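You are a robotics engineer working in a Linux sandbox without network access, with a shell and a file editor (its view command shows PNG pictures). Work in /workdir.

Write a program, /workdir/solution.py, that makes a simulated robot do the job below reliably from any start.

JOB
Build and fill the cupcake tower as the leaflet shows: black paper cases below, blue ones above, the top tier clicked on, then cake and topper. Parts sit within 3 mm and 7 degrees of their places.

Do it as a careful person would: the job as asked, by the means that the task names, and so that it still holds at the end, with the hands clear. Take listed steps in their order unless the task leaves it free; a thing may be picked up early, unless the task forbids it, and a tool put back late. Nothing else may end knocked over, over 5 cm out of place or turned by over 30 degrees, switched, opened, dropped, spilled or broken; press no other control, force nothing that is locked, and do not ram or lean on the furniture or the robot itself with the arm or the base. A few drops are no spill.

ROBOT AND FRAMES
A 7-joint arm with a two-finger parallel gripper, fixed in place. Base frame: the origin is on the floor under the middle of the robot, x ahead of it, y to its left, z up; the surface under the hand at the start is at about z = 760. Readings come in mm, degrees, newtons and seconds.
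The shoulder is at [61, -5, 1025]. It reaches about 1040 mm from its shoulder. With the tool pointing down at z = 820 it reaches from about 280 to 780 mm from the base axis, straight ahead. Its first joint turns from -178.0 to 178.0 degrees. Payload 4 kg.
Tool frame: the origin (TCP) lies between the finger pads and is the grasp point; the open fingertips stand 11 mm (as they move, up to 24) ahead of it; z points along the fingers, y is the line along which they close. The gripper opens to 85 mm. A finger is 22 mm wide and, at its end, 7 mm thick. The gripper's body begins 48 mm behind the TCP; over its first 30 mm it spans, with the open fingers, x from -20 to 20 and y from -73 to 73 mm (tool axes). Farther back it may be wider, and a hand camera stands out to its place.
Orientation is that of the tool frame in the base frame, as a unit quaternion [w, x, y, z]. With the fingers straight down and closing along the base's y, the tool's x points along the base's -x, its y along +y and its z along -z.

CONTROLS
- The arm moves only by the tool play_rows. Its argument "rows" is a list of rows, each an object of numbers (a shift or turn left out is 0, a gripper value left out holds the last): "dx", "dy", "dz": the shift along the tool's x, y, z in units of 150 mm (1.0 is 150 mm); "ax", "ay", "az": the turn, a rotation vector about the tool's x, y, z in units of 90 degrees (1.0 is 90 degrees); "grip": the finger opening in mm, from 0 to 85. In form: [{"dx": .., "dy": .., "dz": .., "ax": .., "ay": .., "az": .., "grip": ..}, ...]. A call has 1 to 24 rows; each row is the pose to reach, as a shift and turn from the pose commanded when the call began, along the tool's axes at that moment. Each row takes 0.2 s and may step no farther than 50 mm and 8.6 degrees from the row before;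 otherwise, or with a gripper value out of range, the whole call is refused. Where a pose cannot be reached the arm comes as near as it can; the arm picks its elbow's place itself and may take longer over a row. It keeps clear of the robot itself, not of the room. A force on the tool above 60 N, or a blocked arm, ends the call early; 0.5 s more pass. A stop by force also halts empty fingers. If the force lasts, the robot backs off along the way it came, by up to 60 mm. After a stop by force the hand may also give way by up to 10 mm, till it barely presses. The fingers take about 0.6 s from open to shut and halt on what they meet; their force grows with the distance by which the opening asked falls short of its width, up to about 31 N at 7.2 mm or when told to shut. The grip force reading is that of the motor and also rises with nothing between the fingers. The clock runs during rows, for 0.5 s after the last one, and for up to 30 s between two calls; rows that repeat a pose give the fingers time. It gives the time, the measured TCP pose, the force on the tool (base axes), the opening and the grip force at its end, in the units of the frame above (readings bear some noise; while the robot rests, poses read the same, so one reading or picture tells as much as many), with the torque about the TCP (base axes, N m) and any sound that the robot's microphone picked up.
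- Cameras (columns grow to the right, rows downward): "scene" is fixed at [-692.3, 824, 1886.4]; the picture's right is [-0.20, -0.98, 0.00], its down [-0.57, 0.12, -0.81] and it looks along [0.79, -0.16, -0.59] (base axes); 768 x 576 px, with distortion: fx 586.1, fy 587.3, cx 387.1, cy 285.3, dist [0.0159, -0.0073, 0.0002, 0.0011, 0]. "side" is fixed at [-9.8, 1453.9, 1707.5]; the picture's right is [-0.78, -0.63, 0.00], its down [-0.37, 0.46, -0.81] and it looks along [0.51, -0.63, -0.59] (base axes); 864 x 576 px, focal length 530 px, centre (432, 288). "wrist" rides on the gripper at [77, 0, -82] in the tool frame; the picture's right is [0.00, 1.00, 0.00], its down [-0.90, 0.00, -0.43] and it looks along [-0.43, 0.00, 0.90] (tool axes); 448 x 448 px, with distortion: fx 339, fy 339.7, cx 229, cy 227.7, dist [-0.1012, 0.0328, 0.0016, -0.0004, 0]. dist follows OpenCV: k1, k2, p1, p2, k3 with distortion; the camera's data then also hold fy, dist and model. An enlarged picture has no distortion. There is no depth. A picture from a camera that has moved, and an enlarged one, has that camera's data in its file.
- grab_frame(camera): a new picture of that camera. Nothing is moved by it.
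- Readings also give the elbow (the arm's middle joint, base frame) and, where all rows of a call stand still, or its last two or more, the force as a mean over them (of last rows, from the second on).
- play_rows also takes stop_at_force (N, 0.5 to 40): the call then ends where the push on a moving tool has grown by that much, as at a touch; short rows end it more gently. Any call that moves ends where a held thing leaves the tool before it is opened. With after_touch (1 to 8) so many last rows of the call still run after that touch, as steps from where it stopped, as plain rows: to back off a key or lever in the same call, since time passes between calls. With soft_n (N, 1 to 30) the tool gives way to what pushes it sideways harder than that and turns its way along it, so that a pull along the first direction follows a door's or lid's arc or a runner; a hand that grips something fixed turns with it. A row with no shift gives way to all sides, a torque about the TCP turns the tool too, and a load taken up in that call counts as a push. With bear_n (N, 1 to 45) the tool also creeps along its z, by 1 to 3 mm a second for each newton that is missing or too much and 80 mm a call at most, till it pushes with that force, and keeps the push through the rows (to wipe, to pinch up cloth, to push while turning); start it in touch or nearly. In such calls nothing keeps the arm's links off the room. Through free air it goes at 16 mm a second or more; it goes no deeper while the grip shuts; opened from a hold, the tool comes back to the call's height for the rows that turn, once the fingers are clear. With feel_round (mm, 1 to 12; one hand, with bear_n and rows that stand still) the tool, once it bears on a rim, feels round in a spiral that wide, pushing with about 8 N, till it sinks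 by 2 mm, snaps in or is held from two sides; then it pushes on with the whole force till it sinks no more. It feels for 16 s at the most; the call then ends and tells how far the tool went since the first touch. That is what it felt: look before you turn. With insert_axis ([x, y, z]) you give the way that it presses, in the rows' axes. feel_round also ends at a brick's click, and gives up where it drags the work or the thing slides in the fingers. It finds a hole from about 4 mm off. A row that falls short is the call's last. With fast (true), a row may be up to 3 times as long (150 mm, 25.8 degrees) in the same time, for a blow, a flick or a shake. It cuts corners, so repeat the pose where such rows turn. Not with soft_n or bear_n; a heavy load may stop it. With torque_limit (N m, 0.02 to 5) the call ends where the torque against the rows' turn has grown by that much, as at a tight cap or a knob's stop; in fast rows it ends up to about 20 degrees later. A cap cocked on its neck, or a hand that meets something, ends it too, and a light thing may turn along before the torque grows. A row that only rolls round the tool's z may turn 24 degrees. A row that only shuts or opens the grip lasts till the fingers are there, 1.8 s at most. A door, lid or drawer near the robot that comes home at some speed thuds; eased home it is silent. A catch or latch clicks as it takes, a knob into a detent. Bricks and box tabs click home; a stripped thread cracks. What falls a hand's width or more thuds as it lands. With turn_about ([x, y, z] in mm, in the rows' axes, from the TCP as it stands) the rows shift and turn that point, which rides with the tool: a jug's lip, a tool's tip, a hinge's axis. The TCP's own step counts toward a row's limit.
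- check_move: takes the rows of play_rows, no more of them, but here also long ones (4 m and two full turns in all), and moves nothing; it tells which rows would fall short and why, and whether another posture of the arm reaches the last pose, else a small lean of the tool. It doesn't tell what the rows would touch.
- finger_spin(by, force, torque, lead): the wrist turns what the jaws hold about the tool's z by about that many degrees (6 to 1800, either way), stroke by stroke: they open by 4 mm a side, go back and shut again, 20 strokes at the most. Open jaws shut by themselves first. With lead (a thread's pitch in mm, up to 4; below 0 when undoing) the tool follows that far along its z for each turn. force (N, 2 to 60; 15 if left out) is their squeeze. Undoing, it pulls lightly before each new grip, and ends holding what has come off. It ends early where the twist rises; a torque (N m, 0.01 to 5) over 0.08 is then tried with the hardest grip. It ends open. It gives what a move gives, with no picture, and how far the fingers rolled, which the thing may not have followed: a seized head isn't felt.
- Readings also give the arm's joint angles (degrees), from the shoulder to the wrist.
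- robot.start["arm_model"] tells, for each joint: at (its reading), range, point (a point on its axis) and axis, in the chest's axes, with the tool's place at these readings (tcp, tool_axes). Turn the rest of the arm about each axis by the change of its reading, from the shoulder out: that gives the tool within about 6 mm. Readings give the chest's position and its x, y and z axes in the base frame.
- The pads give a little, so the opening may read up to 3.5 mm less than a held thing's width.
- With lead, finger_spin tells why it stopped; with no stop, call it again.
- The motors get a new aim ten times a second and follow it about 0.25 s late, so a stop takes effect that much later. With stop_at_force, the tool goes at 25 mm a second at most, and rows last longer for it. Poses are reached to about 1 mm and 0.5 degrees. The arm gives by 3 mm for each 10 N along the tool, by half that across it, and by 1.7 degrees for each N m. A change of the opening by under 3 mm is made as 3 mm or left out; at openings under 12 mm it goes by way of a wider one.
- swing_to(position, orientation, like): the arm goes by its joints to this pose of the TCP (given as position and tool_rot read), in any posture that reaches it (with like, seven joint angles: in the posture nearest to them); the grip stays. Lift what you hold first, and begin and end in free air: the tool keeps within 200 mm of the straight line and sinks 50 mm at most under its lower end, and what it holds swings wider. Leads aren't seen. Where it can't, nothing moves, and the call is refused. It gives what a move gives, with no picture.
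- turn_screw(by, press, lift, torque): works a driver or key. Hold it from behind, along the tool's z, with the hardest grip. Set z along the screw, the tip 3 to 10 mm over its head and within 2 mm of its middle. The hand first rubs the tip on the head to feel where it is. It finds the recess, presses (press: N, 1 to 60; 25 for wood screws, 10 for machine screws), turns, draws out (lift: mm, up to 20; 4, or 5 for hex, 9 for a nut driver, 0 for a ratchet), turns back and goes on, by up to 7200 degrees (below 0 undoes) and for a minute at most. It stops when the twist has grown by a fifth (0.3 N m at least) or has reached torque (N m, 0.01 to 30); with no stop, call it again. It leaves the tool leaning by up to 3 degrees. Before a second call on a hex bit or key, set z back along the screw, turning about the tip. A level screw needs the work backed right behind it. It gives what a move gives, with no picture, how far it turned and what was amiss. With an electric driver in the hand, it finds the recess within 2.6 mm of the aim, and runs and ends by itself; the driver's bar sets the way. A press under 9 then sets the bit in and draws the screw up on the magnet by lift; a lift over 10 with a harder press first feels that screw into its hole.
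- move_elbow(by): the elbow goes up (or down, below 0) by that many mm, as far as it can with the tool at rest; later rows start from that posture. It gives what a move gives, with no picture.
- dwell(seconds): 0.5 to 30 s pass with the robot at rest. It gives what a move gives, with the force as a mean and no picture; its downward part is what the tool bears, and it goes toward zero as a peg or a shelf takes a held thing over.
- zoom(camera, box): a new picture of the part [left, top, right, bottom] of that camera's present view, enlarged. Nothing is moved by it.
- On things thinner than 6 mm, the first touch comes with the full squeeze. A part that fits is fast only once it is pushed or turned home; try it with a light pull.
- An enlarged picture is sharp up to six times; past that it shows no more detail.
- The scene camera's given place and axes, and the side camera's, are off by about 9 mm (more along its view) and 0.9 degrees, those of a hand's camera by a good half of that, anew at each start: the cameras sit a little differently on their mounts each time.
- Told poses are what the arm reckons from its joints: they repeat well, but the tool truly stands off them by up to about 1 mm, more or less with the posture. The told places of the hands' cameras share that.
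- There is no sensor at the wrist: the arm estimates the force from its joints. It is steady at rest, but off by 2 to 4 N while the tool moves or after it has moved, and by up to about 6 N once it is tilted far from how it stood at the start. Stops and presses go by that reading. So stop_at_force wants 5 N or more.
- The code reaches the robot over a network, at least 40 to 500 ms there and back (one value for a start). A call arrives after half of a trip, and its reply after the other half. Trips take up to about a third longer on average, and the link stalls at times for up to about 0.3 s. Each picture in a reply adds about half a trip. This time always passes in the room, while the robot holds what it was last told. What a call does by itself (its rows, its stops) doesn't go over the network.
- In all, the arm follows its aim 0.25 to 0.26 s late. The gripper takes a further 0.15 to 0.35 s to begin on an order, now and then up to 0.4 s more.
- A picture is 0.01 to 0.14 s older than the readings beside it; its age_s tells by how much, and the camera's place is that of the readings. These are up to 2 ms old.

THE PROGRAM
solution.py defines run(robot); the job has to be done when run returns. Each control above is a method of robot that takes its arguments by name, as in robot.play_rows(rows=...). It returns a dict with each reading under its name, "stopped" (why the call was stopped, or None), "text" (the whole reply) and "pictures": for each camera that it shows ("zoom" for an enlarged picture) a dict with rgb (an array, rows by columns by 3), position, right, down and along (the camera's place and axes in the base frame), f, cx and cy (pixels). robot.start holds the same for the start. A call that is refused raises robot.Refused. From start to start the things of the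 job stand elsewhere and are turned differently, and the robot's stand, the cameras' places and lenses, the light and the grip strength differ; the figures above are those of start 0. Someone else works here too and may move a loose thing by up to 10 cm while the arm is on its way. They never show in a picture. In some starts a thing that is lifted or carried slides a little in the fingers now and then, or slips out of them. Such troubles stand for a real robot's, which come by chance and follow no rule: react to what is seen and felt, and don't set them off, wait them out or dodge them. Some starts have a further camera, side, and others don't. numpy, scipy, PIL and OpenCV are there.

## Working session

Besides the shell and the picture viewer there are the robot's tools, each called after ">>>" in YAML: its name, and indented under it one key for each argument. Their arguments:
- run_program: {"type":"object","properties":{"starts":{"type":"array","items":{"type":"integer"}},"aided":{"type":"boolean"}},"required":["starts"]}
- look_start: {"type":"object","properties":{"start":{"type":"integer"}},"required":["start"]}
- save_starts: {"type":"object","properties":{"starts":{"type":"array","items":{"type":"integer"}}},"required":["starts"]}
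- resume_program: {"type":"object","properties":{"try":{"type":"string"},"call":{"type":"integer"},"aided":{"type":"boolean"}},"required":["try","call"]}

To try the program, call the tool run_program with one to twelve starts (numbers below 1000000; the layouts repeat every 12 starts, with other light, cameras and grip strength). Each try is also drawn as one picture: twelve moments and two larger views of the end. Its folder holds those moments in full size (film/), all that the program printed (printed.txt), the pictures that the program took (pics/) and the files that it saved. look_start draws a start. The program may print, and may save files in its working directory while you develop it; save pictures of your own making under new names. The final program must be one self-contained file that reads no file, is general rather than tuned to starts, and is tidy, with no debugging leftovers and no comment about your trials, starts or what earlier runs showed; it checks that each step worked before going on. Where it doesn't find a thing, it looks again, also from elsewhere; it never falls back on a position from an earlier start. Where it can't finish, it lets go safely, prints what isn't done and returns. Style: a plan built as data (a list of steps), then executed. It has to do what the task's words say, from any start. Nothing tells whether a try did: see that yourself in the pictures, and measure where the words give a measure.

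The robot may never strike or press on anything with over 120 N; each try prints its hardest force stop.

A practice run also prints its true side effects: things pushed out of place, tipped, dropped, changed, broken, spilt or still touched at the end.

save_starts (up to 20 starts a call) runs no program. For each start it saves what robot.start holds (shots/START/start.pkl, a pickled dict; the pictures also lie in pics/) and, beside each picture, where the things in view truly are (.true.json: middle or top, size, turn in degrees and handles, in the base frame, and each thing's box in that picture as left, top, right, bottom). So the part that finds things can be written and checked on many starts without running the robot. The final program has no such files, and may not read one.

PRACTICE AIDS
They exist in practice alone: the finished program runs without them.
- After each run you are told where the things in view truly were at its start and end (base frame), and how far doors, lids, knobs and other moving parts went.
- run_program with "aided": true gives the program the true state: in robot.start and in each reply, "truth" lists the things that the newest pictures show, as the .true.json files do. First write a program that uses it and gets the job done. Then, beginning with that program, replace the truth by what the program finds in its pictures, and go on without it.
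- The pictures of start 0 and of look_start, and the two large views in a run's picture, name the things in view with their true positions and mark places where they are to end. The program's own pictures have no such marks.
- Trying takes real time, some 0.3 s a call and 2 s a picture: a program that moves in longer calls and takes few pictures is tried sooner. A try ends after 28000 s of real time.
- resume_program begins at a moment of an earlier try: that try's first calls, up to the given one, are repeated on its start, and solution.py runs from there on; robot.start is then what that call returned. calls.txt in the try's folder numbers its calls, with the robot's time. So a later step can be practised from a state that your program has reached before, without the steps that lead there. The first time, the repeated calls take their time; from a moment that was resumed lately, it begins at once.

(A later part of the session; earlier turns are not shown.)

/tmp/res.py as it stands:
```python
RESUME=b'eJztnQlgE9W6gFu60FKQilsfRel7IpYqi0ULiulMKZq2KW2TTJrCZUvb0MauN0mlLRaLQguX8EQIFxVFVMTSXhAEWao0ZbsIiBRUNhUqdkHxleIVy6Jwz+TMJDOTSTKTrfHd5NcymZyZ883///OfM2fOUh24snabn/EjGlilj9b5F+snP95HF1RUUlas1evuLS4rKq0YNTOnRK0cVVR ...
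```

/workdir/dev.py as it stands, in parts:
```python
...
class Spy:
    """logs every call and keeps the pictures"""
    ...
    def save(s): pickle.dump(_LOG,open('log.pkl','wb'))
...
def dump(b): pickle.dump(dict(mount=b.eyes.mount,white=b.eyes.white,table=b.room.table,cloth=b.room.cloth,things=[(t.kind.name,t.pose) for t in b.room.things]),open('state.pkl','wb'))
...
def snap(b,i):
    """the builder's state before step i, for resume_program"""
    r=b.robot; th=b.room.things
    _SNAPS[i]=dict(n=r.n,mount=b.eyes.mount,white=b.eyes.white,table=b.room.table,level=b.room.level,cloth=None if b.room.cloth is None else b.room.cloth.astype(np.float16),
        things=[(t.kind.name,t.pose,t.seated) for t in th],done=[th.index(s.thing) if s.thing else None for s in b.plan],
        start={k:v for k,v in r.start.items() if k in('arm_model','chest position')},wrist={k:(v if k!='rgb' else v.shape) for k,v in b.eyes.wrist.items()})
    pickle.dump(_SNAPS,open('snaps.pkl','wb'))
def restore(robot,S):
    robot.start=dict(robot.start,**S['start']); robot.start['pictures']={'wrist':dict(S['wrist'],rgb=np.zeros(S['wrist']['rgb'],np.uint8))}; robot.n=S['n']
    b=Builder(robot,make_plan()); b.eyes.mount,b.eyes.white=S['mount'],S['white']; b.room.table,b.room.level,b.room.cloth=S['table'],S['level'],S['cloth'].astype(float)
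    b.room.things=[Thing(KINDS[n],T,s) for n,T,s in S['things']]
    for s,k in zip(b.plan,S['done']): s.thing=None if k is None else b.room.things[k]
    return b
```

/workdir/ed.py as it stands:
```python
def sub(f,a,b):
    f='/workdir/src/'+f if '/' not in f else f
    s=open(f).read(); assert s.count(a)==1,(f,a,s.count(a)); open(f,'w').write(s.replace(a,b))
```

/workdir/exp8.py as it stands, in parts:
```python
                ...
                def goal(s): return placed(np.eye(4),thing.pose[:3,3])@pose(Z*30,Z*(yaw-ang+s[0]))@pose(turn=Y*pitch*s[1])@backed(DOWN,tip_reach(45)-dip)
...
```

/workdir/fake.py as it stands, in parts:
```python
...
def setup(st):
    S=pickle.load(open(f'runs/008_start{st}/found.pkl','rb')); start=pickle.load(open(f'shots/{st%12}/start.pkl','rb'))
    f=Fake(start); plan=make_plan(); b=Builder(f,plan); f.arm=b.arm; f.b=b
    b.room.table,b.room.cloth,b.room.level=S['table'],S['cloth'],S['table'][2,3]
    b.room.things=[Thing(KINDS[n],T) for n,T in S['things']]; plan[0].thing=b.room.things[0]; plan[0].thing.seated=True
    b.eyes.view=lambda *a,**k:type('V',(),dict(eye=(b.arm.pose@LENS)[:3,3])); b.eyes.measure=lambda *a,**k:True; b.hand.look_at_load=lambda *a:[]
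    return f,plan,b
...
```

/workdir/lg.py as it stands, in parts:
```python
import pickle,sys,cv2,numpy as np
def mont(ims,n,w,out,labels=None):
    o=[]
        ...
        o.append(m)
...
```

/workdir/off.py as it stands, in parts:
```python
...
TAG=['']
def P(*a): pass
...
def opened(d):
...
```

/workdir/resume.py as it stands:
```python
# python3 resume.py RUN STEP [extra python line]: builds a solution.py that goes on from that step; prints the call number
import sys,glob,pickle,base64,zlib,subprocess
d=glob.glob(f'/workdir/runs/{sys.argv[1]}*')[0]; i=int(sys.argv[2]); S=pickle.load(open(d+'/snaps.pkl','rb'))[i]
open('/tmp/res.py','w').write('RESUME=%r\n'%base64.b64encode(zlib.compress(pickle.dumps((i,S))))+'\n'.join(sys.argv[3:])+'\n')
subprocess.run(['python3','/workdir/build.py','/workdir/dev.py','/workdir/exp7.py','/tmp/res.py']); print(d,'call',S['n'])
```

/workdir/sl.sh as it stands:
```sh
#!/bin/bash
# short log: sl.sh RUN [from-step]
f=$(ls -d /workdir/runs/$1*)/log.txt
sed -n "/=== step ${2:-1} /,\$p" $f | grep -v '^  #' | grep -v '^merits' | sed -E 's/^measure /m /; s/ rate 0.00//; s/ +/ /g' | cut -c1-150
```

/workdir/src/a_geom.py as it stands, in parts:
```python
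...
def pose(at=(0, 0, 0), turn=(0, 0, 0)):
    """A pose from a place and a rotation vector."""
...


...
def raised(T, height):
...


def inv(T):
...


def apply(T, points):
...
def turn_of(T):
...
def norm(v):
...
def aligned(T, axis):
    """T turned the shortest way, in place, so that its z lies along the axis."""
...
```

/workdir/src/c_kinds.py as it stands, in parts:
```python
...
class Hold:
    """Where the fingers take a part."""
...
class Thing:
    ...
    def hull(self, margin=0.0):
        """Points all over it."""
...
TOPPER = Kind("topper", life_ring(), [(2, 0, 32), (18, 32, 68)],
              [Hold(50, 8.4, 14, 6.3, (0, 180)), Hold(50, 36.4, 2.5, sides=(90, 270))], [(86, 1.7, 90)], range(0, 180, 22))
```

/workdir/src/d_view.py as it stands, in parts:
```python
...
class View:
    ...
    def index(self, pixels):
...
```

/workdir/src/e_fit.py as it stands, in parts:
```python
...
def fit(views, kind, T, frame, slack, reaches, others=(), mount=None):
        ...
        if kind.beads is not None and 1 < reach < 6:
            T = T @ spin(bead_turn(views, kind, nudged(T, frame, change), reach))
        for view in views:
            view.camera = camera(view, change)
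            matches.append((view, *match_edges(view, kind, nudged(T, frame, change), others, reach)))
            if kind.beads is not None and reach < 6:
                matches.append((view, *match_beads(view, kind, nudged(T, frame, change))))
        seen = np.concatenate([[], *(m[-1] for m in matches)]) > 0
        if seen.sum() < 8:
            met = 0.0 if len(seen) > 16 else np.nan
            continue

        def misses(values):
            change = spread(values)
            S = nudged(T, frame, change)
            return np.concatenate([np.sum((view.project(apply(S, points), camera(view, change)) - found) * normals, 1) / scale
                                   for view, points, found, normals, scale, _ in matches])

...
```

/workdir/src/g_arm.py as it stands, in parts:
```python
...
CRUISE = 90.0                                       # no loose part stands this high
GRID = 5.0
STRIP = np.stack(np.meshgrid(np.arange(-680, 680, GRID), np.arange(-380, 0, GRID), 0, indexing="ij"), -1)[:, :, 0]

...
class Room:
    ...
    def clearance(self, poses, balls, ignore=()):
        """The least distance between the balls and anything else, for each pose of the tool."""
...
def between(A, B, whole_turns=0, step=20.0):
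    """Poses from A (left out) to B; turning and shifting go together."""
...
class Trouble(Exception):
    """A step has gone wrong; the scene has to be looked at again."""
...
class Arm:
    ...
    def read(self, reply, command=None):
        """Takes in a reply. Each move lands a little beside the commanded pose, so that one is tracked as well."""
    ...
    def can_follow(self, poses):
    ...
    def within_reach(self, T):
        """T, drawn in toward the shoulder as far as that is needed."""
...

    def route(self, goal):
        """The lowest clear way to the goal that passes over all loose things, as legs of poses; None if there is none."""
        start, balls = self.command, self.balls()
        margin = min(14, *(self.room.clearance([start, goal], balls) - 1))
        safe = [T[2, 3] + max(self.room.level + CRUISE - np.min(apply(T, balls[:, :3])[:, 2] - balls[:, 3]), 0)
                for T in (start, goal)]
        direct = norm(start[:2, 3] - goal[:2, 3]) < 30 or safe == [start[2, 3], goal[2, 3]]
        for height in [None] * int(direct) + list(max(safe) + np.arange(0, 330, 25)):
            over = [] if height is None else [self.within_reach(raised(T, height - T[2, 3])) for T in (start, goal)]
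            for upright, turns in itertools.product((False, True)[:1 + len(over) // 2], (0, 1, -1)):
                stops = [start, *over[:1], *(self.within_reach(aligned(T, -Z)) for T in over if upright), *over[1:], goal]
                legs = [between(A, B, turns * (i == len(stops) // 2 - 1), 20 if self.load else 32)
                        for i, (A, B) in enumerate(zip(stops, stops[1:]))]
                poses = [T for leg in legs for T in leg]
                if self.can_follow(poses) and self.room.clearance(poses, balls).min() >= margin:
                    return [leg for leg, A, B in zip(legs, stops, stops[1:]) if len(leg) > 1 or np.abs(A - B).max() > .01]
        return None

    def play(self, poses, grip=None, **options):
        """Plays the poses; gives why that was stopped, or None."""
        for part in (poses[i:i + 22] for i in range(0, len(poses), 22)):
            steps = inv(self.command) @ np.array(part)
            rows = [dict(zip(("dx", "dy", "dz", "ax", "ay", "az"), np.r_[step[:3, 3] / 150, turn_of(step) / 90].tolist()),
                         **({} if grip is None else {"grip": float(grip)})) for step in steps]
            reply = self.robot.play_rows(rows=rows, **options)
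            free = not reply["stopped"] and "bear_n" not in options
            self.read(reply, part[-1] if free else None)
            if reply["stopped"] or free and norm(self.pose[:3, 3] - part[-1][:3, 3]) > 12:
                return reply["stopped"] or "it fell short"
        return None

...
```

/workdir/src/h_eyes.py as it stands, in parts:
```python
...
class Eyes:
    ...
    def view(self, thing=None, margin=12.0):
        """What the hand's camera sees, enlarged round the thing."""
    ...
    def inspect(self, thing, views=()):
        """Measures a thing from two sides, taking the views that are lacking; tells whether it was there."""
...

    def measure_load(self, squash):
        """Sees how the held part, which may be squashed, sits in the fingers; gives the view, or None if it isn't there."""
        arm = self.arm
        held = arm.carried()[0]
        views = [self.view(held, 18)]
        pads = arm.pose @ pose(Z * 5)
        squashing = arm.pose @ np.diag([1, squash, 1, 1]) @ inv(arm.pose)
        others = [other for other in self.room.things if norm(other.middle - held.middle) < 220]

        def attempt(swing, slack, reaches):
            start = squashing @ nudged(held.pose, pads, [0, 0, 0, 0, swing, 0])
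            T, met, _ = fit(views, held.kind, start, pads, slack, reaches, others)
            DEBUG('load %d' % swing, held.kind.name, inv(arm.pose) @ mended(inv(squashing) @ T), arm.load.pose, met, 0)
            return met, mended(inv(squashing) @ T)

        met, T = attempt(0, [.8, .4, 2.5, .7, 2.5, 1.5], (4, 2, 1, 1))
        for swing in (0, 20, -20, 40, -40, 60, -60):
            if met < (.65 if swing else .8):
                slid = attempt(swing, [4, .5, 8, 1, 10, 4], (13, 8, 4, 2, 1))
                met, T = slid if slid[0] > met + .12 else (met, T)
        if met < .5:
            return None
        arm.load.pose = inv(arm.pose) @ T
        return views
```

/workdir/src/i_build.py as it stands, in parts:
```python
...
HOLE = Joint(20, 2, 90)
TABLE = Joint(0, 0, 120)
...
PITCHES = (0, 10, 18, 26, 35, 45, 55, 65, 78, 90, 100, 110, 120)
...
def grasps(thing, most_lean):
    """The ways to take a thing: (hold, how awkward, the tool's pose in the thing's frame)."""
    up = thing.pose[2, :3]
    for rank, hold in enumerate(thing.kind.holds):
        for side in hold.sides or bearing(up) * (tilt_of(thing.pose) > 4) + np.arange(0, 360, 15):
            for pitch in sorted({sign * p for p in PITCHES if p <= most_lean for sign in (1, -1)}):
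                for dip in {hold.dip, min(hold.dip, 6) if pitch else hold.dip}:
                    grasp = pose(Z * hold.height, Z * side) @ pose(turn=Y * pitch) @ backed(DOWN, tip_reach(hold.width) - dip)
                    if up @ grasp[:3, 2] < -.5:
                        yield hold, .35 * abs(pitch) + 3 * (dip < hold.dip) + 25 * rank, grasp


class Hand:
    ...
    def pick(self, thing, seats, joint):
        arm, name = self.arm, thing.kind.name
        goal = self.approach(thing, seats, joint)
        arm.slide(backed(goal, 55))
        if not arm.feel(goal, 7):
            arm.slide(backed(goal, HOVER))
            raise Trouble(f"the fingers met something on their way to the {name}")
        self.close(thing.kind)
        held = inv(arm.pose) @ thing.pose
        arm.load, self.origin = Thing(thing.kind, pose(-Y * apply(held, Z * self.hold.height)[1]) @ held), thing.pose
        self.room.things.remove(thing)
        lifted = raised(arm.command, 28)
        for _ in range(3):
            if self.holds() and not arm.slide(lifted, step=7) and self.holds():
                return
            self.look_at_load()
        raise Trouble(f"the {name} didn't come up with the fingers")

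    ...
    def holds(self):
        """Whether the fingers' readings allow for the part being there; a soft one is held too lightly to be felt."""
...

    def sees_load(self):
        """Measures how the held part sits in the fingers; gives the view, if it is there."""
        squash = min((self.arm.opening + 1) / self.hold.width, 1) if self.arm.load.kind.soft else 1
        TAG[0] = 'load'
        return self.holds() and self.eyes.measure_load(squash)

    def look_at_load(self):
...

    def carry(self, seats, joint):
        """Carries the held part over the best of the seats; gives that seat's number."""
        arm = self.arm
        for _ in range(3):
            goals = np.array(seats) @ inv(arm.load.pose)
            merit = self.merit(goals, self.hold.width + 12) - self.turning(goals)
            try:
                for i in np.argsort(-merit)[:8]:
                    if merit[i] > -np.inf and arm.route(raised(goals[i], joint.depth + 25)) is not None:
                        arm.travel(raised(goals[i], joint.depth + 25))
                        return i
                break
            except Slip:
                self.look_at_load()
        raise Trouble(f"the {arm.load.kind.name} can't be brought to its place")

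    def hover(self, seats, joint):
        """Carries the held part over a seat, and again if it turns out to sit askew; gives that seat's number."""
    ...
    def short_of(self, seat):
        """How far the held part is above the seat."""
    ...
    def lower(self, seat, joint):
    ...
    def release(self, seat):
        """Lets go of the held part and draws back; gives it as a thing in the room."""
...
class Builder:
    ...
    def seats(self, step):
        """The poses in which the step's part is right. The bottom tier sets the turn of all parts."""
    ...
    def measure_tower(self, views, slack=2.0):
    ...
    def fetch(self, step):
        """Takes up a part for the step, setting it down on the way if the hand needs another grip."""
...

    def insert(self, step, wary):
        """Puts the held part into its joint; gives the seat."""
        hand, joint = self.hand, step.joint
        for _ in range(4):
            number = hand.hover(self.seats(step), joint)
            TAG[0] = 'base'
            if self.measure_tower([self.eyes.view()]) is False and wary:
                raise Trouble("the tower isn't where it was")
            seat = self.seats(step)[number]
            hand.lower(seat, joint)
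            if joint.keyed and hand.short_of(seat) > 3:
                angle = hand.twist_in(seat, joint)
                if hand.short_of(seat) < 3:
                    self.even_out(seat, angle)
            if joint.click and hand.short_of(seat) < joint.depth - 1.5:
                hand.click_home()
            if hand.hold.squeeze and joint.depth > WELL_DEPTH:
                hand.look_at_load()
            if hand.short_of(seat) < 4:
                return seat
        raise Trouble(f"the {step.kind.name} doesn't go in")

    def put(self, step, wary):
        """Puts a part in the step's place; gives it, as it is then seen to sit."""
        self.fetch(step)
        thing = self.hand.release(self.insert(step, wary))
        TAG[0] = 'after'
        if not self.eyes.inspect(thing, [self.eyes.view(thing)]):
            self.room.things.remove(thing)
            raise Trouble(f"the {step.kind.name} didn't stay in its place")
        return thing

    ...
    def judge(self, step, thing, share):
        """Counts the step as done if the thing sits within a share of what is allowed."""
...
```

View /workdir/v/a.png

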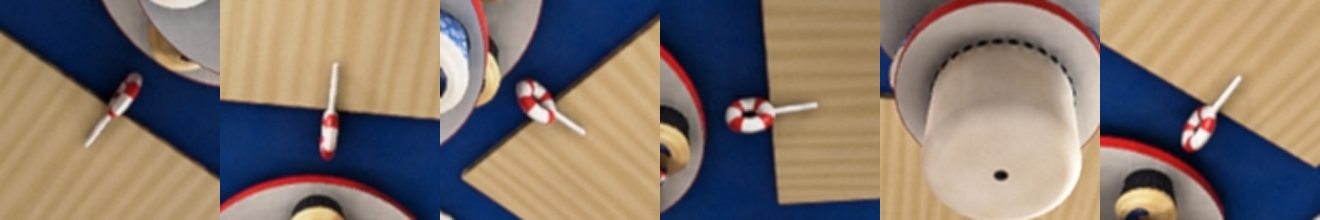

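```bash
cd /workdir; cat > /tmp/e.py <<'EOF'
from ed import sub
g='src/g_arm.py'; h='src/h_eyes.py'; b='src/i_build.py'; c='src/c_kinds.py'
sub(c,'''[Hold(50, 8.4, 14, 6.3, (0, 180)), Hold(50, 36.4, 2.5, sides=(90, 270))], [(86, 1.7, 90)], range(0, 180, 22))''',
'''[Hold(50, 8.3, 14, 6.8, (0, 180)), Hold(50, 36, 2.5, 34.3, (90, 270))], [(88, 3, 90), (76, 4, 0)], range(0, 180, 22))''')
sub('src/e_fit.py','''        if seen.sum() < 8:
            met = 0.0 if len(seen) > 16 else np.nan''','''        if seen.sum() < 6:
            met = 0.0 if len(seen) > 12 else np.nan''')
sub(b,'''            for pitch in sorted({sign * p for p in PITCHES if p <= most_lean for sign in (1, -1)}):''',
'''            for pitch in sorted({sign * p for p in PITCHES if p <= most_lean for sign in signs}):''')
sub(b,'''    up = thing.pose[2, :3]
''','''    up = thing.pose[2, :3]
    signs = (-1,) if thing.kind is TOPPER else (1, -1)      # the camera has to see the stick past the ring
''')
sub(h,'''    def measure_load(self, squash):
        """Sees how the held part, which may be squashed, sits in the fingers; gives the view, or None if it isn't there."""''',
'''    def measure_load(self, squash, swings):
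        """Sees how the held part, which may be squashed or swung, sits in the fingers; gives the view if it is there."""''')
sub(h,'''        for swing in (0, 20, -20, 40, -40, 60, -60):''','''        for swing in swings:''')
sub(b,'''    def sees_load(self):''','''    def sees_load(self, swings=(0, 20, -20, 40, -40, 60, -60)):''')
sub(b,'''self.eyes.measure_load(squash)
''','''self.eyes.measure_load(squash, swings)

    def unmoved(self):
        """Whether the held part still sits in the fingers as it did."""
        load, before = self.arm.load, self.arm.load.pose
        seen = self.sees_load(())
        change, load.pose = inv(before) @ load.pose, before
        P('unmoved', bool(seen), (apply(change, Z * self.hold.height) - Z * self.hold.height).round(1), turn_of(change).round(1))
        return seen and norm(apply(change, Z * self.hold.height) - Z * self.hold.height) < 1.6 and norm(turn_of(change)) < 2
''')
sub(b,'''    def put(self, step, wary):''','''    def thread(self, step, wary):
        """Puts the topper's stick into its hole; a miss shows by the topper giving way in the fingers."""
        hand, joint = self.hand, step.joint
        for aside in (0 * X, 0 * X, X, -X, Y, -Y):
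            hand.carry([hand.origin], joint)        # the white stick shows over the board, but not over the cake
            hand.look_at_load()
            seat = self.sight(step, hand.carry(self.seats(step), joint), wary)
            if hand.unmoved():
                hand.lower(seat @ pose(aside + Z * (joint.depth - 4)), TABLE)
                if hand.short_of(seat) < joint.depth - 3 and hand.unmoved():
                    hand.lower(seat @ pose(aside + Z), TABLE)
                    return seat
        raise Trouble(f"the {step.kind.name} doesn't go in")

    def put(self, step, wary):''')
sub(b,'''self.hand.release(self.insert(step, wary))''','''self.hand.release((self.thread if step.joint is HOLE else self.insert)(step, wary))''')
sub(b,'''            number = hand.hover(self.seats(step), joint)
            TAG[0] = 'base'
            if self.measure_tower([self.eyes.view()]) is False and wary:
                raise Trouble("the tower isn't where it was")
            seat = self.seats(step)[number]
''','''            seat = self.sight(step, hand.hover(self.seats(step), joint), wary)
''')
sub(b,'''    def insert(self, step, wary):''','''    def sight(self, step, number, wary):
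        """Measures the tower from where the hand hovers; gives the step's seat of that number."""
        TAG[0] = 'base'
        if self.measure_tower([self.eyes.view()]) is False and wary:
            raise Trouble("the tower isn't where it was")
        return self.seats(step)[number]

    def insert(self, step, wary):''')
EOF
python3 /tmp/e.py
cat > exp12.py <<'EOF'
def run(robot):
    import base64,zlib
    robot=Spy(robot)
    first,S=pickle.loads(zlib.decompress(base64.b64decode(RESUME))); b=restore(robot,S); dump(b); snap(b,16)
    step=b.plan[16]; hand=b.hand; joint=step.joint
    TOPPER.holds=[TOPPER.holds[HOLD]]
    try:
        b.fetch(step); ok=False
        for aside in [0*X,X,-X,Y,-Y,1.7*X,-1.7*X,1.7*Y,-1.7*Y,2.4*X,-2.4*X]:
            if not ok: hand.carry([hand.origin], joint); hand.look_at_load()
            seat=b.sight(step,hand.carry(b.seats(step),joint),False); hand.unmoved()
            hand.lower(seat@pose(aside+Z*(joint.depth-4)),TABLE); ok=hand.short_of(seat)<joint.depth-3 and hand.unmoved()
            P('RESULT',aside,ok,'short %.1f'%hand.short_of(seat),b.arm.reply['ft_force'],b.arm.reply['opening'],b.arm.reply['grip_force'])
        thing=hand.release(b.thread(step,True)); TAG[0]='after'; b.eyes.inspect(thing,[b.eyes.view(thing)]); b.judge(step,thing,.87)
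    finally: robot.save()
EOF
python3 resume.py 025 16 'HOLD=0' "$(cat exp12.py)"; export OMP_NUM_THREADS=1; sed -i 's/b.hand.look_at_load=lambda \*a:\[\]/b.hand.look_at_load=lambda *a:[]; b.hand.unmoved=lambda:True/; s/+.%d.%(180-tilt_of(b.arm.load.pose)))/+"%d"%(180-tilt_of(b.arm.load.pose))+("x" if thing.kind is TOPPER and b.hand.hold.width>20 else ""))/' fake.py; (python3 fake.py 24 25 26 27 28 29 > /tmp/a.txt 2>&1 &  python3 fake.py 30 31 32 33 34 35 > /tmp/b.txt 2>&1; wait); cat /tmp/a.txt /tmp/b.txt
```

```text
/workdir/runs/025_start36 call 615
24 243 1864 9s 0 0 0 0 9 10 17 0 0 0 0 10 17 0 0 0
25 250 1917 8s 0 0 0 0 0 10 9 0 0 0 0 18 26 10 10 25
26 291 2293 17s 0 0 0 0 0 0 0 0 0 0 9 9 [park t79>81]90 [park t81>0]54 0 10 0 0
27 276 2182 17s 0 0 0 0 10 17 [park t78>81]89 [t81]26 0 0 0 0 9 10 0 [t13]9 0
28 260 1975 12s 0 0 0 0 0 0 10 0 0 0 10 9 [park t80>0]34 0 9 0 10
29 262 2172 7s 0 0 0 0 0 0 10 0 0 0 0 0 9 [t20]17 0 0
30 250 1945 10s 0 0 0 0 0 9 26 0 0 0 0 26 18 0 0 0
31 253 1986 10s 0 0 0 0 0 0 0 0 0 0 0 0 0 [t25]17 0 0
32 269 2093 12s 0 0 0 0 0 10 17 0 [park t89>0]77 9 0 0 10 17 10 0 10
33 256 2077 11s 0 0 0 0 0 0 10 0 0 0 0 9 [t78]25 10 0 0
34 262 2020 12s 0 0 0 0 0 0 10 0 0 0 0 10 [park t80>81]78 [park t81>0]35 0 10 0 the topper can't be reached
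35 264 1987 10s [park t89>0]55 10 0 0 0 0 0 18 0 0 0 0 0 9 9 0 25
```

>>> resume_program:
  try: "025_start36"
  call: 615

```text
start 36: the program crashed; ended at 1702 s after 91 calls; force stops 0; side effects: tower topper is still touched; picture: runs/026_start36/film.png
truly, at the start (base frame, mm): bottom tier middle [424.0, 473.0, 784.0], turned -43.0 degrees; mini chocolate cupcake middle [163.0, 811.0, 793.0], turned -79.0 degrees; mini chocolate cupcake middle [272.0, 705.0, 793.0], turned -42.0 degrees; mini chocolate cupcake middle [119.0, 661.0, 793.0], turned -17.0 degrees; mini chocolate cupcake middle [297.0, 603.0, 793.0], turned 36.0 degrees; mini chocolate cupcake middle [26.0, 704.0, 793.0], turned 47.0 degrees; mini chocolate cupcake middle [166.0, 596.0, 793.0], turned -34.0 degrees; mini vanilla cupcake middle [218.0, 758.0, 793.0], turned -67.0 degrees; mini vanilla cupcake middle [110.0, 756.0, 793.0], turned -30.0 degrees; mini vanilla cupcake middle [219.0, 650.0, 793.0], turned -63.0 degrees; mini vanilla cupcake middle [196.0, 523.0, 793.0], turned 65.0 degrees; red banded pillar middle [537.0, 206.0, 806.0], turned 37.0 degrees; blue banded pillar middle [409.0, 278.0, 795.0], turned 32.0 degrees; middle tier middle [605.0, 307.0, 787.0], turned -46.0 degrees; little iced cake middle [583.0, 139.0, 791.0], turned 9.0 degrees; life ring topper middle [654.0, 94.0, 804.0], turned -46.0 degrees
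truly, at the end (base frame, mm): bottom tier middle [424.0, 473.0, 784.0], turned -43.0 degrees; mini chocolate cupcake middle [407.0, 399.0, 807.0], turned -42.0 degrees; mini chocolate cupcake middle [352.0, 451.0, 807.0], turned -43.0 degrees; mini chocolate cupcake middle [480.0, 421.0, 807.0], turned -42.0 degrees; mini chocolate cupcake middle [496.0, 496.0, 807.0], turned -47.0 degrees; mini chocolate cupcake middle [369.0, 524.0, 807.0], turned -44.0 degrees; mini chocolate cupcake middle [441.0, 547.0, 807.0], turned -44.0 degrees; mini vanilla cupcake middle [435.0, 390.0, 861.0], turned -41.0 degrees; mini vanilla cupcake middle [383.0, 432.0, 892.0], turned -40.0 degrees; mini vanilla cupcake middle [432.0, 481.0, 911.0], turned -40.0 degrees; mini vanilla cupcake middle [485.0, 440.0, 880.0], turned -40.0 degrees; red banded pillar middle [427.0, 460.0, 836.0], turned 140.0 degrees; blue banded pillar middle [438.0, 411.0, 912.0], turned 149.0 degrees; middle tier middle [432.0, 442.0, 878.0], turned -135.0 degrees; little iced cake middle [448.0, 361.0, 957.0], turned 11.0 degrees; life ring topper middle [425.0, 472.0, 1068.0], turned -43.0 degrees
Traceback (most recent call last):
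  File "solution.py", line 1624, in run
    thing=hand.release(b.thread(step,True)); TAG[0]='after'; b.eyes.inspect(thing,[b.eyes.view(thing)]); b.judge(step,thing,.87)
                       ~~~~~~~~^^^^^^^^^^^
  File "solution.py", line 1472, in thread
    seat = self.sight(step, hand.carry(self.seats(step), joint), wary)
  File "solution.py", line 1445, in sight
    raise Trouble("the tower isn't where it was")
<run_path>.Trouble: the tower isn't where it was
```

```bash
cd /workdir; sed -n '/^merits/,$p' runs/026*/log.txt | grep -v ' pic ' | sed -E 's/j \[[^]]*\] //; s/\[.mean force.*//; s/: the force on.*/ FORCE/; s/ +/ /g; s/ rate 0.00//' | grep -v '^ #[0-9]* play [0-9]* [0-9]' | cut -c1-125 | head -75
```

```text
merits [35.4]
measure topper [654. 94.2 770.5] y133.4 t3.2 d [ 1.2 -2.2 -0.4] [-2.8 -1.2 0.2] met 0.78 rate 0.95
 #623 play 4 g=28.3 1577.4 [594.2, 16.6, 950.8] F [-1.1, -0.5, 0.6] o 28.1 0.2 
measure topper [653.7 95. 770.6] y134.2 t2.9 d [-0.3 0.8 0.1] [0.6 0.4 0.8] met 0.99 rate 1.00
 #627 play 5 {'stop_at_force': 7} 1586.9 [651.0, 94.2, 830.4] F [-1.4, 0.3, 0.2] o 28.1 0.1 
 #628 play 4 g=6.8 1589.1 [651.0, 94.3, 830.7] F [-1.1, 0.5, 0.3] o 8.2 5.6 
load 0 topper [ 0.5 0.1 60.6] y179.7 t179.5 d [0.4 0.1 0.4] [-0.1 0.3 -0.1] met 0.73
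load 0 topper [ 1.3 0.4 60.2] y-179.9 t178.9 d [1.2 0.5 0.1] [-0.3 0.9 0.2] met 0.68
measure cake [424. 472.9 964.4] y2.1 t0.0 d [-0.3 -0.8 0.2] [ 0. -0. -0.] met 0.98 rate 0.98
load 0 topper [ 0.8 0.2 60. ] y179.4 t179.0 d [ 0.3 0.1 -0.5] [ 0. 0.4 -0.3] met 0.67
unmoved True [0.1 0.1 0.5] [-0. 0.4 0.3]
 #637 play 3 {'stop_at_force': 8} 1606.5 [423.3, 472.7, 1068.7] F [-0.4, -2.2, 0.1] o 8.2 5.7 
 #638 play 1 {'stop_at_force': 6} 1607.6 [423.2, 472.7, 1063.7] F [-0.9, -2.0, 0.0] o 8.2 5.5 
short -1.2858516329100667
load 0 topper [ 0.4 0.1 59.7] y179.6 t179.4 d [-0.1 0. -0.8] [ 0. 0. -0.2] met 0.71
unmoved True [0.1 0.1 0.8] [-0. 0. 0.2]
RESULT [0. 0. 0.] True short 14.7 [-0.9, -2.0, 0.0] 8.2 5.5
measure cake [423.6 472.9 964.6] y2.1 t0.1 d [-0.3 0.1 0.2] [-0. -0. -0.] met 0.98 rate 0.97
load 0 topper [ 0.3 0.2 59.8] y179.5 t179.5 d [-0.2 0.1 -0.8] [ 0. -0.1 -0.3] met 0.67
unmoved True [0.2 0.2 0.8] [-0. -0.1 0.3]
 #643 play 3 {'stop_at_force': 8} 1613.6 [423.0, 473.0, 1069.7] F [-1.0, -1.5, 0.6] o 8.2 5.9 
 #644 play 1 {'stop_at_force': 6} 1614.8 [422.7, 473.0, 1064.2] F [-1.1, -0.8, 0.4] o 8.2 5.8 
short -0.9989136352239711
load 0 topper [ 0.6 0.1 59.7] y179.7 t179.3 d [ 0.1 0. -0.8] [ 0. 0.2 -0. ] met 0.67
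unmoved True [0.1 0. 0.8] [-0. 0.2 0. ]
RESULT [1. 0. 0.] True short 15.0 [-1.1, -0.8, 0.4] 8.2 5.8
measure cake [424. 473. 964.8] y2.1 t0.1 d [0.4 0.1 0.1] [-0. -0. -0.] met 0.98 rate 0.97
load 0 topper [ 0.7 0.2 59.9] y179.5 t179.2 d [ 0.1 0.1 -0.7] [ 0. 0.3 -0.2] met 0.71
unmoved True [0.1 0.2 0.7] [-0. 0.3 0.2]
 #649 play 3 {'stop_at_force': 8} 1620.7 [424.7, 472.6, 1069.8] F [-1.0, -1.7, 0.3] o 8.2 5.7 
 #650 play 1 {'stop_at_force': 6} 1621.9 [424.7, 472.6, 1063.6] F [-0.8, -1.5, 0.4] o 8.2 5.6 
short -1.732284743500145
load 0 topper [ 0.6 0.2 59.6] y179.4 t179.2 d [ 0.1 0.1 -1. ] [ 0. 0.2 -0.4] met 0.71
unmoved True [0.1 0.1 1. ] [-0. 0.2 0.4]
RESULT [-1. -0. -0.] True short 14.3 [-0.8, -1.5, 0.4] 8.2 5.6
measure cake [424. 473.2 964.8] y2.1 t0.1 d [0. 0.2 0.1] [0. 0. 0.] met 0.98 rate 0.97
load 0 topper [ 0.8 0.1 59.8] y179.7 t179.0 d [ 0.3 0. -0.8] [ 0. 0.5 -0. ] met 0.73
unmoved True [0.1 0. 0.8] [-0. 0.5 0. ]
 #655 play 3 {'stop_at_force': 8} 1627.9 [423.1, 473.0, 1069.5] F [-0.3, -2.0, 1.6] o 8.2 5.9 
 #656 play 1 {'stop_at_force': 6} 1629.1 [423.0, 472.7, 1063.9] F [-0.7, -1.3, 1.7] o 8.2 5.5 
short -1.4953809271835325
load 0 topper [ 0.5 0.1 59.8] y179.7 t179.3 d [ 0. 0. -0.7] [ 0. 0.1 -0. ] met 0.67
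unmoved True [0.1 0. 0.7] [-0. 0.1 0. ]
RESULT [0. 1. 0.] True short 14.5 [-0.7, -1.3, 1.7] 8.2 5.5
measure cake [424.1 473.1 964.8] y2.1 t0.1 d [ 0.1 -0.2 -0. ] [0. 0. 0.] met 0.99 rate 0.97
load 0 topper [ 0.6 0.2 59.6] y179.6 t179.2 d [ 0. 0.1 -1. ] [ 0. 0.2 -0.1] met 0.71
unmoved True [0.2 0.1 1. ] [-0. 0.2 0.1]
 #661 play 3 {'stop_at_force': 8} 1635.2 [425.0, 474.3, 1069.6] F [-1.5, -1.0, 0.9] o 8.2 5.7 
 #662 play 1 {'stop_at_force': 6} 1636.4 [425.0, 473.8, 1064.7] F [-1.4, -1.1, 0.4] o 8.2 4.9 
short -0.6834230936551648
load 0 topper [ 1. 0.2 59.8] y179.3 t178.8 d [ 0.4 0.1 -0.8] [ 0.1 0.6 -0.4] met 0.65
unmoved True [0.1 0.2 0.8] [-0.1 0.6 0.4]
RESULT [-0. -1. -0.] True short 15.3 [-1.4, -1.1, 0.4] 8.2 4.9
measure cake [423.8 473.1 964.9] y2.1 t0.1 d [-0.3 0.1 0.1] [0. 0. 0.] met 0.98 rate 0.96
load 0 topper [ 0.8 0.1 59.8] y179.5 t179.0 d [ 0.3 0.1 -0.8] [ 0. 0.5 -0.2] met 0.70
unmoved True [0.1 0.1 0.8] [-0. 0.5 0.2]
 #667 play 3 {'stop_at_force': 8} 1642.6 [422.5, 474.7, 1069.8] F [-0.7, -0.8, -0.5] o 8.2 5.7 
 #668 play 1 {'stop_at_force': 6} 1643.8 [422.8, 474.4, 1064.1] F [-1.2, -0.7, -0.7] o 8.2 5.6 
short -1.3414415660497525
load 0 topper [ 0.4 0. 59.5] y179.9 t179.4 d [-0.1 -0. -1.1] [-0. 0. 0.2] met 0.80
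unmoved True [ 0.2 -0.1 1.1] [ 0. 0. -0.2]
RESULT [1.7 0. 0. ] True short 14.7 [-1.2, -0.7, -0.7] 8.2 5.6
measure cake [424. 473.1 964.9] y2.1 t0.1 d [ 0.2 -0.1 0.1] [0. 0. 0.] met 0.98 rate 0.92
load 0 topper [ 0.7 0.3 59.8] y179.5 t179.1 d [ 0.2 0.2 -0.7] [ 0. 0.4 -0.2] met 0.64
unmoved True [0.2 0.2 0.7] [-0. 0.4 0.2]
 #673 play 3 {'stop_at_force': 8} 1650.0 [425.2, 472.2, 1069.4] F [-1.7, -1.3, -0.2] o 8.2 5.8 
 #674 play 1 {'stop_at_force': 6} 1651.2 [425.4, 471.6, 1064.5] F [-2.1, -1.5, -0.2] o 8.2 5.6 
short -1.0095086193350653
load 0 topper [ 0.7 0.1 59.6] y179.7 t179.1 d [ 0.1 0. -1. ] [ 0. 0.3 -0. ] met 0.70
unmoved True [0.1 0. 1. ] [-0. 0.3 0. ]
RESULT [-1.7 -0. -0. ] True short 15.0 [-2.1, -1.5, -0.2] 8.2 5.6
measure cake [424. 473.3 965. ] y2.1 t0.1 d [0. 0.2 0.1] [ 0. -0. 0.] met 0.97 rate 0.93
load 0 topper [ 0.8 0.1 59.5] y179.5 t179.0 d [ 0.2 0.1 -1.1] [ 0. 0.5 -0.2] met 0.70
unmoved True [0.2 0.1 1.1] [-0. 0.5 0.2]
 #679 play 3 {'stop_at_force': 8} 1657.3 [422.5, 472.3, 1069.9] F [-0.3, -1.1, 1.4] o 8.2 5.9 
```

```bash
cd /workdir; sed -n '/#679/,$p' runs/026*/log.txt | grep -v ' pic ' | sed -E 's/j \[[^]]*\] //; s/\[.mean force.*//; s/: the force on.*/ FORCE/; s/ +/ /g; s/ rate 0.00//' | grep -v '^load' | cut -c1-125 | head -42; cat > o33.py <<'EOF'
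from off import *
L,S,V=opened('026'); n=len(L)
mont([V(i).rgb for i in range(n-12,n)],6,220,'v/a.png'); print([(L[i]['n'],L[i]['tag']) for i in range(n-12,n)])
EOF
python3 o33.py
```

```text
 #679 play 3 {'stop_at_force': 8} 1657.3 [422.5, 472.3, 1069.9] F [-0.3, -1.1, 1.4] o 8.2 5.9 
 #680 play 1 {'stop_at_force': 6} 1658.4 [422.5, 472.2, 1064.8] F [-0.8, -1.2, 1.0] o 8.2 5.8 
short -0.799034503412031
unmoved True [ 0.1 -0. 0.5] [ 0. 0. -0.2]
RESULT [0. 1.7 0. ] True short 15.2 [-0.8, -1.2, 1.0] 8.2 5.8
 #682 play 2 1660.8 [424.5, 473.5, 1094.4] F [-1.6, -0.5, 0.6] o 8.2 5.6 
measure cake [424. 473.1 965.1] y2.1 t0.1 d [-0.1 -0.2 0.1] [0. 0. 0.] met 0.97 rate 0.98
unmoved True [0.2 0.1 1. ] [-0. 0. 0.1]
 #685 play 3 {'stop_at_force': 8} 1664.7 [424.9, 474.1, 1069.6] F [-1.2, -0.8, 0.4] o 8.2 5.7 
 #686 play 1 {'stop_at_force': 6} 1665.9 [424.8, 474.7, 1064.8] F [-1.4, -1.0, 0.2] o 8.2 5.7 
short -0.8643532186833909
unmoved True [0.1 0.1 0.3] [-0. 0.6 0.3]
RESULT [-0. -1.7 -0. ] True short 15.1 [-1.4, -1.0, 0.2] 8.2 5.7
 #688 play 2 1668.3 [424.9, 473.1, 1093.9] F [0.8, -2.4, 0.0] o 8.2 5.3 
measure cake [423.9 473.3 965.1] y2.1 t0.1 d [-0. 0.2 0. ] [0. 0. 0.] met 0.99 rate 0.97
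unmoved True [0.2 0.1 1.7] [-0. 0.7 0.3]
 #691 play 3 {'stop_at_force': 8} 1672.2 [421.6, 475.4, 1069.9] F [-0.3, -1.5, 1.3] o 8.2 5.2 
 #692 play 1 {'stop_at_force': 6} 1673.3 [422.1, 475.6, 1065.3] F [-0.6, -1.1, 2.0] o 8.2 5.7 
short -0.3927521229983313
unmoved True [0.1 0.1 1. ] [-0. 0.6 0.2]
RESULT [2.4 0. 0. ] True short 15.6 [-0.6, -1.1, 2.0] 8.2 5.7
 #694 play 2 1675.7 [424.1, 472.5, 1094.1] F [-0.1, -0.1, -0.8] o 8.2 6.0 
measure cake [424.1 473.1 965.1] y2.1 t0.1 d [ 0.1 -0.2 -0. ] [0. 0. 0.] met 0.98 rate 0.96
unmoved True [0.1 0. 0.9] [-0. 0. 0.1]
 #697 play 3 {'stop_at_force': 8} 1679.6 [425.6, 471.5, 1069.7] F [0.2, -0.1, 0.8] o 8.2 5.7 
 #698 play 1 {'stop_at_force': 6} 1680.7 [426.0, 471.2, 1065.3] F [0.5, -0.9, 2.2] o 8.2 5.8 
short -0.37375439403092514
unmoved True [ 0.1 -0.2 1. ] [ 0.1 0.4 -0.4]
RESULT [-2.4 -0. -0. ] True short 15.6 [0.5, -0.9, 2.2] 8.2 5.8
 #700 play 22 1687.1 [651.9, 95.8, 1063.5] F [-0.7, -1.2, -0.5] o 8.2 5.4 
 #701 play 10 1690.1 [651.0, 93.3, 877.1] F [-1.6, -1.1, 1.0] o 8.2 5.2 
 #703 play 11 1694.7 [650.8, 93.0, 1093.8] F [-0.2, -1.9, 0.0] o 8.2 5.8 
 #704 play 22 1700.0 [435.6, 457.6, 1092.3] F [-0.5, -0.9, 0.7] o 8.2 5.7 
 #705 play 1 1701.2 [424.6, 472.5, 1094.2] F [-0.1, -1.2, 1.5] o 8.2 6.0 
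measure cake [423.2 472.4 965.1] y2.1 t0.1 d [-0.9 -0.7 0. ] [-0. 0. 0.] met 0.20 rate 0.41
[(681, 'load'), (683, 'base'), (684, 'load'), (687, 'load'), (689, 'base'), (690, 'load'), (693, 'load'), (695, 'base'), (696, 'load'), (699, 'load'), (702, 'load'), (706, 'base')]
```

View /workdir/v/a.png

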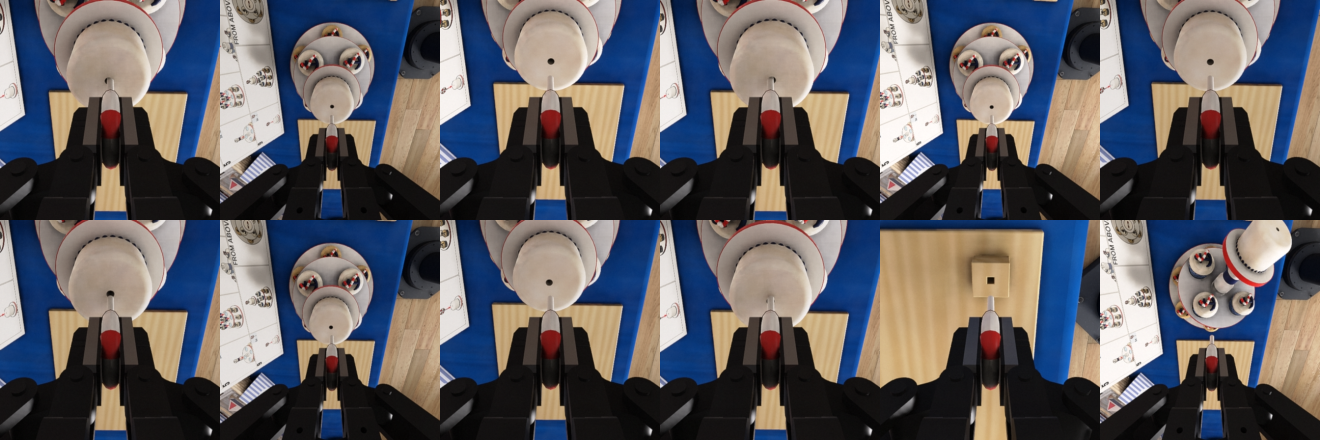

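```bash
cd /workdir
cat > /tmp/e.py <<'EOF'
from ed import sub
g='src/g_arm.py'; h='src/h_eyes.py'; b='src/i_build.py'; c='src/c_kinds.py'
s=open(g).read(); i=s.index('    def route('); j=s.index('    def play(')
s=s[:i]+'''    def route(self, goal):
        """The lowest clear way to the goal that passes over all loose things, as legs of poses; None if there is none."""
        start, balls = self.command, self.balls()
        near_start, near_goal = np.minimum(self.room.clearance([start, goal], balls) - 1, MARGIN)
        safe = [T[2, 3] + max(self.room.level + CRUISE - np.min(apply(T, balls[:, :3])[:, 2] - balls[:, 3]), 0)
                for T in (start, goal)]
        direct = norm(start[:2, 3] - goal[:2, 3]) < 30 or safe == [start[2, 3], goal[2, 3]]
        ways = [([start, goal], [max(min(near_start, near_goal), 1)])] * int(direct)
        for height in max(safe) + np.arange(0, 330, 25):
            over = [self.within_reach(raised(T, height - T[2, 3])) for T in (start, goal)]
            for upright in ([], [self.within_reach(aligned(T, -Z)) for T in over]):
                ways.append(([start, over[0], *upright, over[1], goal], [near_start, *[MARGIN] * (1 + len(upright)), near_goal]))
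        for (stops, margins), turns in itertools.product(ways, (0, 1, -1)):
            legs = [[A, *between(A, B, turns * (i == len(margins) // 2), 20 if self.load else 32)]
                    for i, (A, B) in enumerate(zip(stops, stops[1:]))]
            if self.can_follow(sum(legs, [])) and all(self.room.clearance(leg, balls).min() >= margin
                                                      for leg, margin in zip(legs, margins)):
                return [leg[1:] for leg in legs if len(leg) > 2 or np.abs(leg[0] - leg[1]).max() > .01]
        return None

'''+s[j:]
open(g,'w').write(s)
sub(g,'''GRID = 5.0
''','''MARGIN = 14.0                                       # the room that the hand leaves on its way
GRID = 5.0
''')
sub(b,'''        for _ in range(3):
            goals = np.array(seats) @ inv(arm.load.pose)
''','''        for _ in range(3):
            self.lift_clear()
            goals = np.array(seats) @ inv(arm.load.pose)
''')
sub(b,'''    def carry(self, seats, joint):''','''    def lift_clear(self):
        """Draws the held part straight up out of whatever it sits in."""
        arm = self.arm
        higher = [raised(arm.command, height) for height in range(0, 40, 6)]
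        clear = self.room.clearance(higher, np.pad(arm.load.hull(), ((0, 0), (0, 1)))) > 4
        if not clear[0]:
            arm.play(higher[1:1 + clear.argmax() if clear.any() else None])

    def carry(self, seats, joint):''')
sub(b,'''for sign in signs}''','''for sign in (1, -1)}''')
sub(b,'''    signs = (-1,) if thing.kind is TOPPER else (1, -1)      # the camera has to see the stick past the ring
''','')
sub(b,'''                        yield hold, .35 * abs(pitch) + 3 * (dip < hold.dip) + 25 * rank, grasp''',
'''                        hides_stick = thing.kind is TOPPER and pitch > 0
                        yield hold, .35 * abs(pitch) + 3 * (dip < hold.dip) + 25 * rank + 6 * hides_stick, grasp''')
s=open(b).read(); i=s.index('    def thread('); j=s.index('    def put(')
s=s[:i]+'''    def thread(self, step, wary):
        """Puts the topper's stick into its hole; a miss shows by the topper giving way in the fingers."""
        hand, joint = self.hand, step.joint
        for _ in range(5):
            hand.carry([hand.origin], joint)        # the white stick shows over the board, but not over the cake
            hand.look_at_load()
            seat = self.sight(step, hand.carry(self.seats(step), joint), wary)
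            if hand.unmoved():
                hand.lower(raised(seat, joint.depth - 5), TABLE)
                if hand.short_of(seat) < joint.depth - 3 and hand.unmoved():
                    hand.lower(raised(seat, 1), TABLE)
                    return seat
        raise Trouble(f"the {step.kind.name} doesn't go in")

'''+s[j:]
open(b,'w').write(s)
sub(b,'''< 1.6 and norm(turn_of(change)) < 2''','''< 2.5 and norm(turn_of(change)) < 3''')
EOF
python3 /tmp/e.py; python3 resume.py 025 16;  export OMP_NUM_THREADS=1; (python3 fake.py 24 25 26 27 28 29 > /tmp/a.txt 2>&1 &  python3 fake.py 30 31 32 33 34 35 > /tmp/b.txt 2>&1; wait); cat /tmp/a.txt /tmp/b.txt
```

```text
/workdir/runs/025_start36 call 615
24 245 1880 11s 0 0 0 0 9 10 17 0 0 0 0 10 17 0 0 0
25 249 1951 13s 0 0 0 0 0 10 9 0 0 0 the cupcake in a blue case can't be brought to its place 0 18 26 9 10 25
26 293 2309 16s 0 0 0 0 0 0 0 0 0 0 9 9 [park t79>81]90 [park t81>0]54 0 10 0 0
27 278 2198 15s 0 0 0 0 10 17 [park t78>81]89 [t81]26 0 0 0 0 9 10 0 [t13]9 0
28 262 1990 13s 0 0 0 0 0 0 10 0 0 0 10 9 [park t80>0]34 0 9 0 10
29 264 2188 12s 0 0 0 0 0 0 10 0 0 0 0 0 9 [t20]17 0 0
30 251 1956 13s 0 0 0 0 0 9 26 0 0 0 0 26 18 0 0 0
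31 253 1986 12s 0 0 0 0 0 0 0 0 0 0 0 0 0 [t25]17 0 0
32 271 2109 9s 0 0 0 0 0 10 17 0 [park t89>0]77 9 0 0 10 17 10 0 10
33 258 2093 7s 0 0 0 0 0 0 10 0 0 0 0 9 [t78]25 10 0 0
34 282 2157 12s 0 0 0 0 0 0 10 0 0 0 0 10 [park t80>81]78 [park t81>0]35 0 10 0 10x
35 265 1999 11s [park t89>0]55 10 0 0 0 0 0 18 0 0 0 0 0 9 9 0 25
```

```bash
cd /workdir; cat > /tmp/e.py <<'EOF'
from ed import sub
g='src/g_arm.py'
sub(g,'''    def route(self, goal):''','''    def route(self, goal, room_at_ends=MARGIN):''')
sub(g,'''balls) - 1, MARGIN)''','''balls) - 1, room_at_ends)''')
sub(g,'''        return None

    def play(''','''        return self.route(goal, 3) if room_at_ends > 3 else None

    def play(''')
EOF
python3 /tmp/e.py; python3 resume.py 025 16;  export OMP_NUM_THREADS=1; python3 fake.py 25
```

```text
/workdir/runs/025_start36 call 615
25 251 1927 9s 0 0 0 0 0 10 9 0 0 0 0 18 26 10 10 25
```

>>> resume_program:
  try: "025_start36"
  call: 615

```text
start 36: the program ran to its end; ended at 1630 s after 33 calls; force stops 0; side effects: none; picture: runs/027_start36/film.png
truly, at the start (base frame, mm): bottom tier middle [424.0, 473.0, 784.0], turned -43.0 degrees; mini chocolate cupcake middle [163.0, 811.0, 793.0], turned -79.0 degrees; mini chocolate cupcake middle [272.0, 705.0, 793.0], turned -42.0 degrees; mini chocolate cupcake middle [119.0, 661.0, 793.0], turned -17.0 degrees; mini chocolate cupcake middle [297.0, 603.0, 793.0], turned 36.0 degrees; mini chocolate cupcake middle [26.0, 704.0, 793.0], turned 47.0 degrees; mini chocolate cupcake middle [166.0, 596.0, 793.0], turned -34.0 degrees; mini vanilla cupcake middle [218.0, 758.0, 793.0], turned -67.0 degrees; mini vanilla cupcake middle [110.0, 756.0, 793.0], turned -30.0 degrees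; mini vanilla cupcake middle [219.0, 650.0, 793.0], turned -63.0 degrees; mini vanilla cupcake middle [196.0, 523.0, 793.0], turned 65.0 degrees; red banded pillar middle [537.0, 206.0, 806.0], turned 37.0 degrees; blue banded pillar middle [409.0, 278.0, 795.0], turned 32.0 degrees; middle tier middle [605.0, 307.0, 787.0], turned -46.0 degrees; little iced cake middle [583.0, 139.0, 791.0], turned 9.0 degrees; life ring topper middle [654.0, 94.0, 804.0], turned -46.0 degrees
truly, at the end (base frame, mm): bottom tier middle [424.0, 473.0, 784.0], turned -43.0 degrees; mini chocolate cupcake middle [407.0, 399.0, 807.0], turned -42.0 degrees; mini chocolate cupcake middle [352.0, 451.0, 807.0], turned -43.0 degrees; mini chocolate cupcake middle [496.0, 496.0, 807.0], turned -47.0 degrees; mini chocolate cupcake middle [369.0, 524.0, 807.0], turned -44.0 degrees; mini chocolate cupcake middle [441.0, 547.0, 807.0], turned -44.0 degrees; mini vanilla cupcake middle [428.0, 422.0, 887.0], turned -43.0 degrees; mini vanilla cupcake middle [373.0, 469.0, 887.0], turned -43.0 degrees; mini vanilla cupcake middle [420.0, 526.0, 887.0], turned -43.0 degrees; mini vanilla cupcake middle [476.0, 478.0, 887.0], turned -41.0 degrees; red banded pillar middle [424.0, 473.0, 833.0], turned 139.0 degrees; blue banded pillar middle [424.0, 474.0, 917.0], turned 139.0 degrees; middle tier middle [424.0, 473.0, 876.0], turned -131.0 degrees; little iced cake middle [425.0, 473.0, 986.0], turned 12.0 degrees; life ring topper middle [426.0, 473.0, 1023.0], turned -43.0 degrees; top tier middle [424.0, 474.0, 964.0], turned 103.0 degrees
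DONE
```

```bash
cd /workdir; ./sl.sh 027 16; python3 -c "
from PIL import Image
im=Image.open('runs/027_start36/film.png'); print(im.size)"; ls runs/027_start36 runs/027_start36/film
```

```text
=== step 16 topper call 615
m topper [653.7 94.1 770.5] y133.5 t3.1 d [ 0.9 -2.3 -0.4] [-2.8 -1.1 0.2] met 0.76 rate 0.95
m topper [653.4 95. 770.6] y134.3 t2.7 d [-0.3 0.9 0.1] [0.6 0.4 0.8] met 0.99 rate 1.02
load 0 topper [ 0.9 0.1 59.6] y-179.8 t179.4 d [ 1.1 -0.1 -0.5] [0. 1. 0.2] met 0.69
load 0 topper [ 1.4 -0. 59. ] y179.9 t179.3 d [ 1.7 -0.2 -1. ] [ 0. 1.1 -0.1] met 0.72
m cake [423.9 473. 964.4] y2.1 t0.0 d [-0.3 -0.7 0.2] [-0. -0. -0.] met 0.99 rate 0.98
load 0 topper [ 1.1 0.2 59.5] y179.7 t179.0 d [ 0.3 0.1 -0.1] [ 0.1 0.4 -0.5] met 0.67
unmoved True [0.1 0.2 0.1] [-0.1 0.4 0.5]
short -0.9003830878482404
load 0 topper [ 1.1 0.2 59.8] y179.7 t179.0 d [0.3 0.1 0.2] [ 0.1 0.4 -0.4] met 0.67
unmoved True [ 0. 0.2 -0.2] [-0.1 0.4 0.4]
short -0.20038308784819492
m topper [422.8 472.1 989.5] y136.7 t5.2 d [-1.2 -0.8 1. ] [-2. 4.8 -0.3] met 0.87 rate 0.96
judge [-1.2 -0.8 1. ] turn 5.2
(1280, 1000)
runs/027_start36:
calls.txt
film
film.png
log.pkl
log.txt
pics
printed.txt
snaps.pkl
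solution.py
state.pkl

runs/027_start36/film:
00_1553s.png
01_1553s.png
02_1553s.png
03_1553s.png
04_1553s.png
05_1553s.png
06_1630s.png
07_1630s.png
08_1630s.png
09_1630s.png
10_1630s.png
11_1630s.png
```

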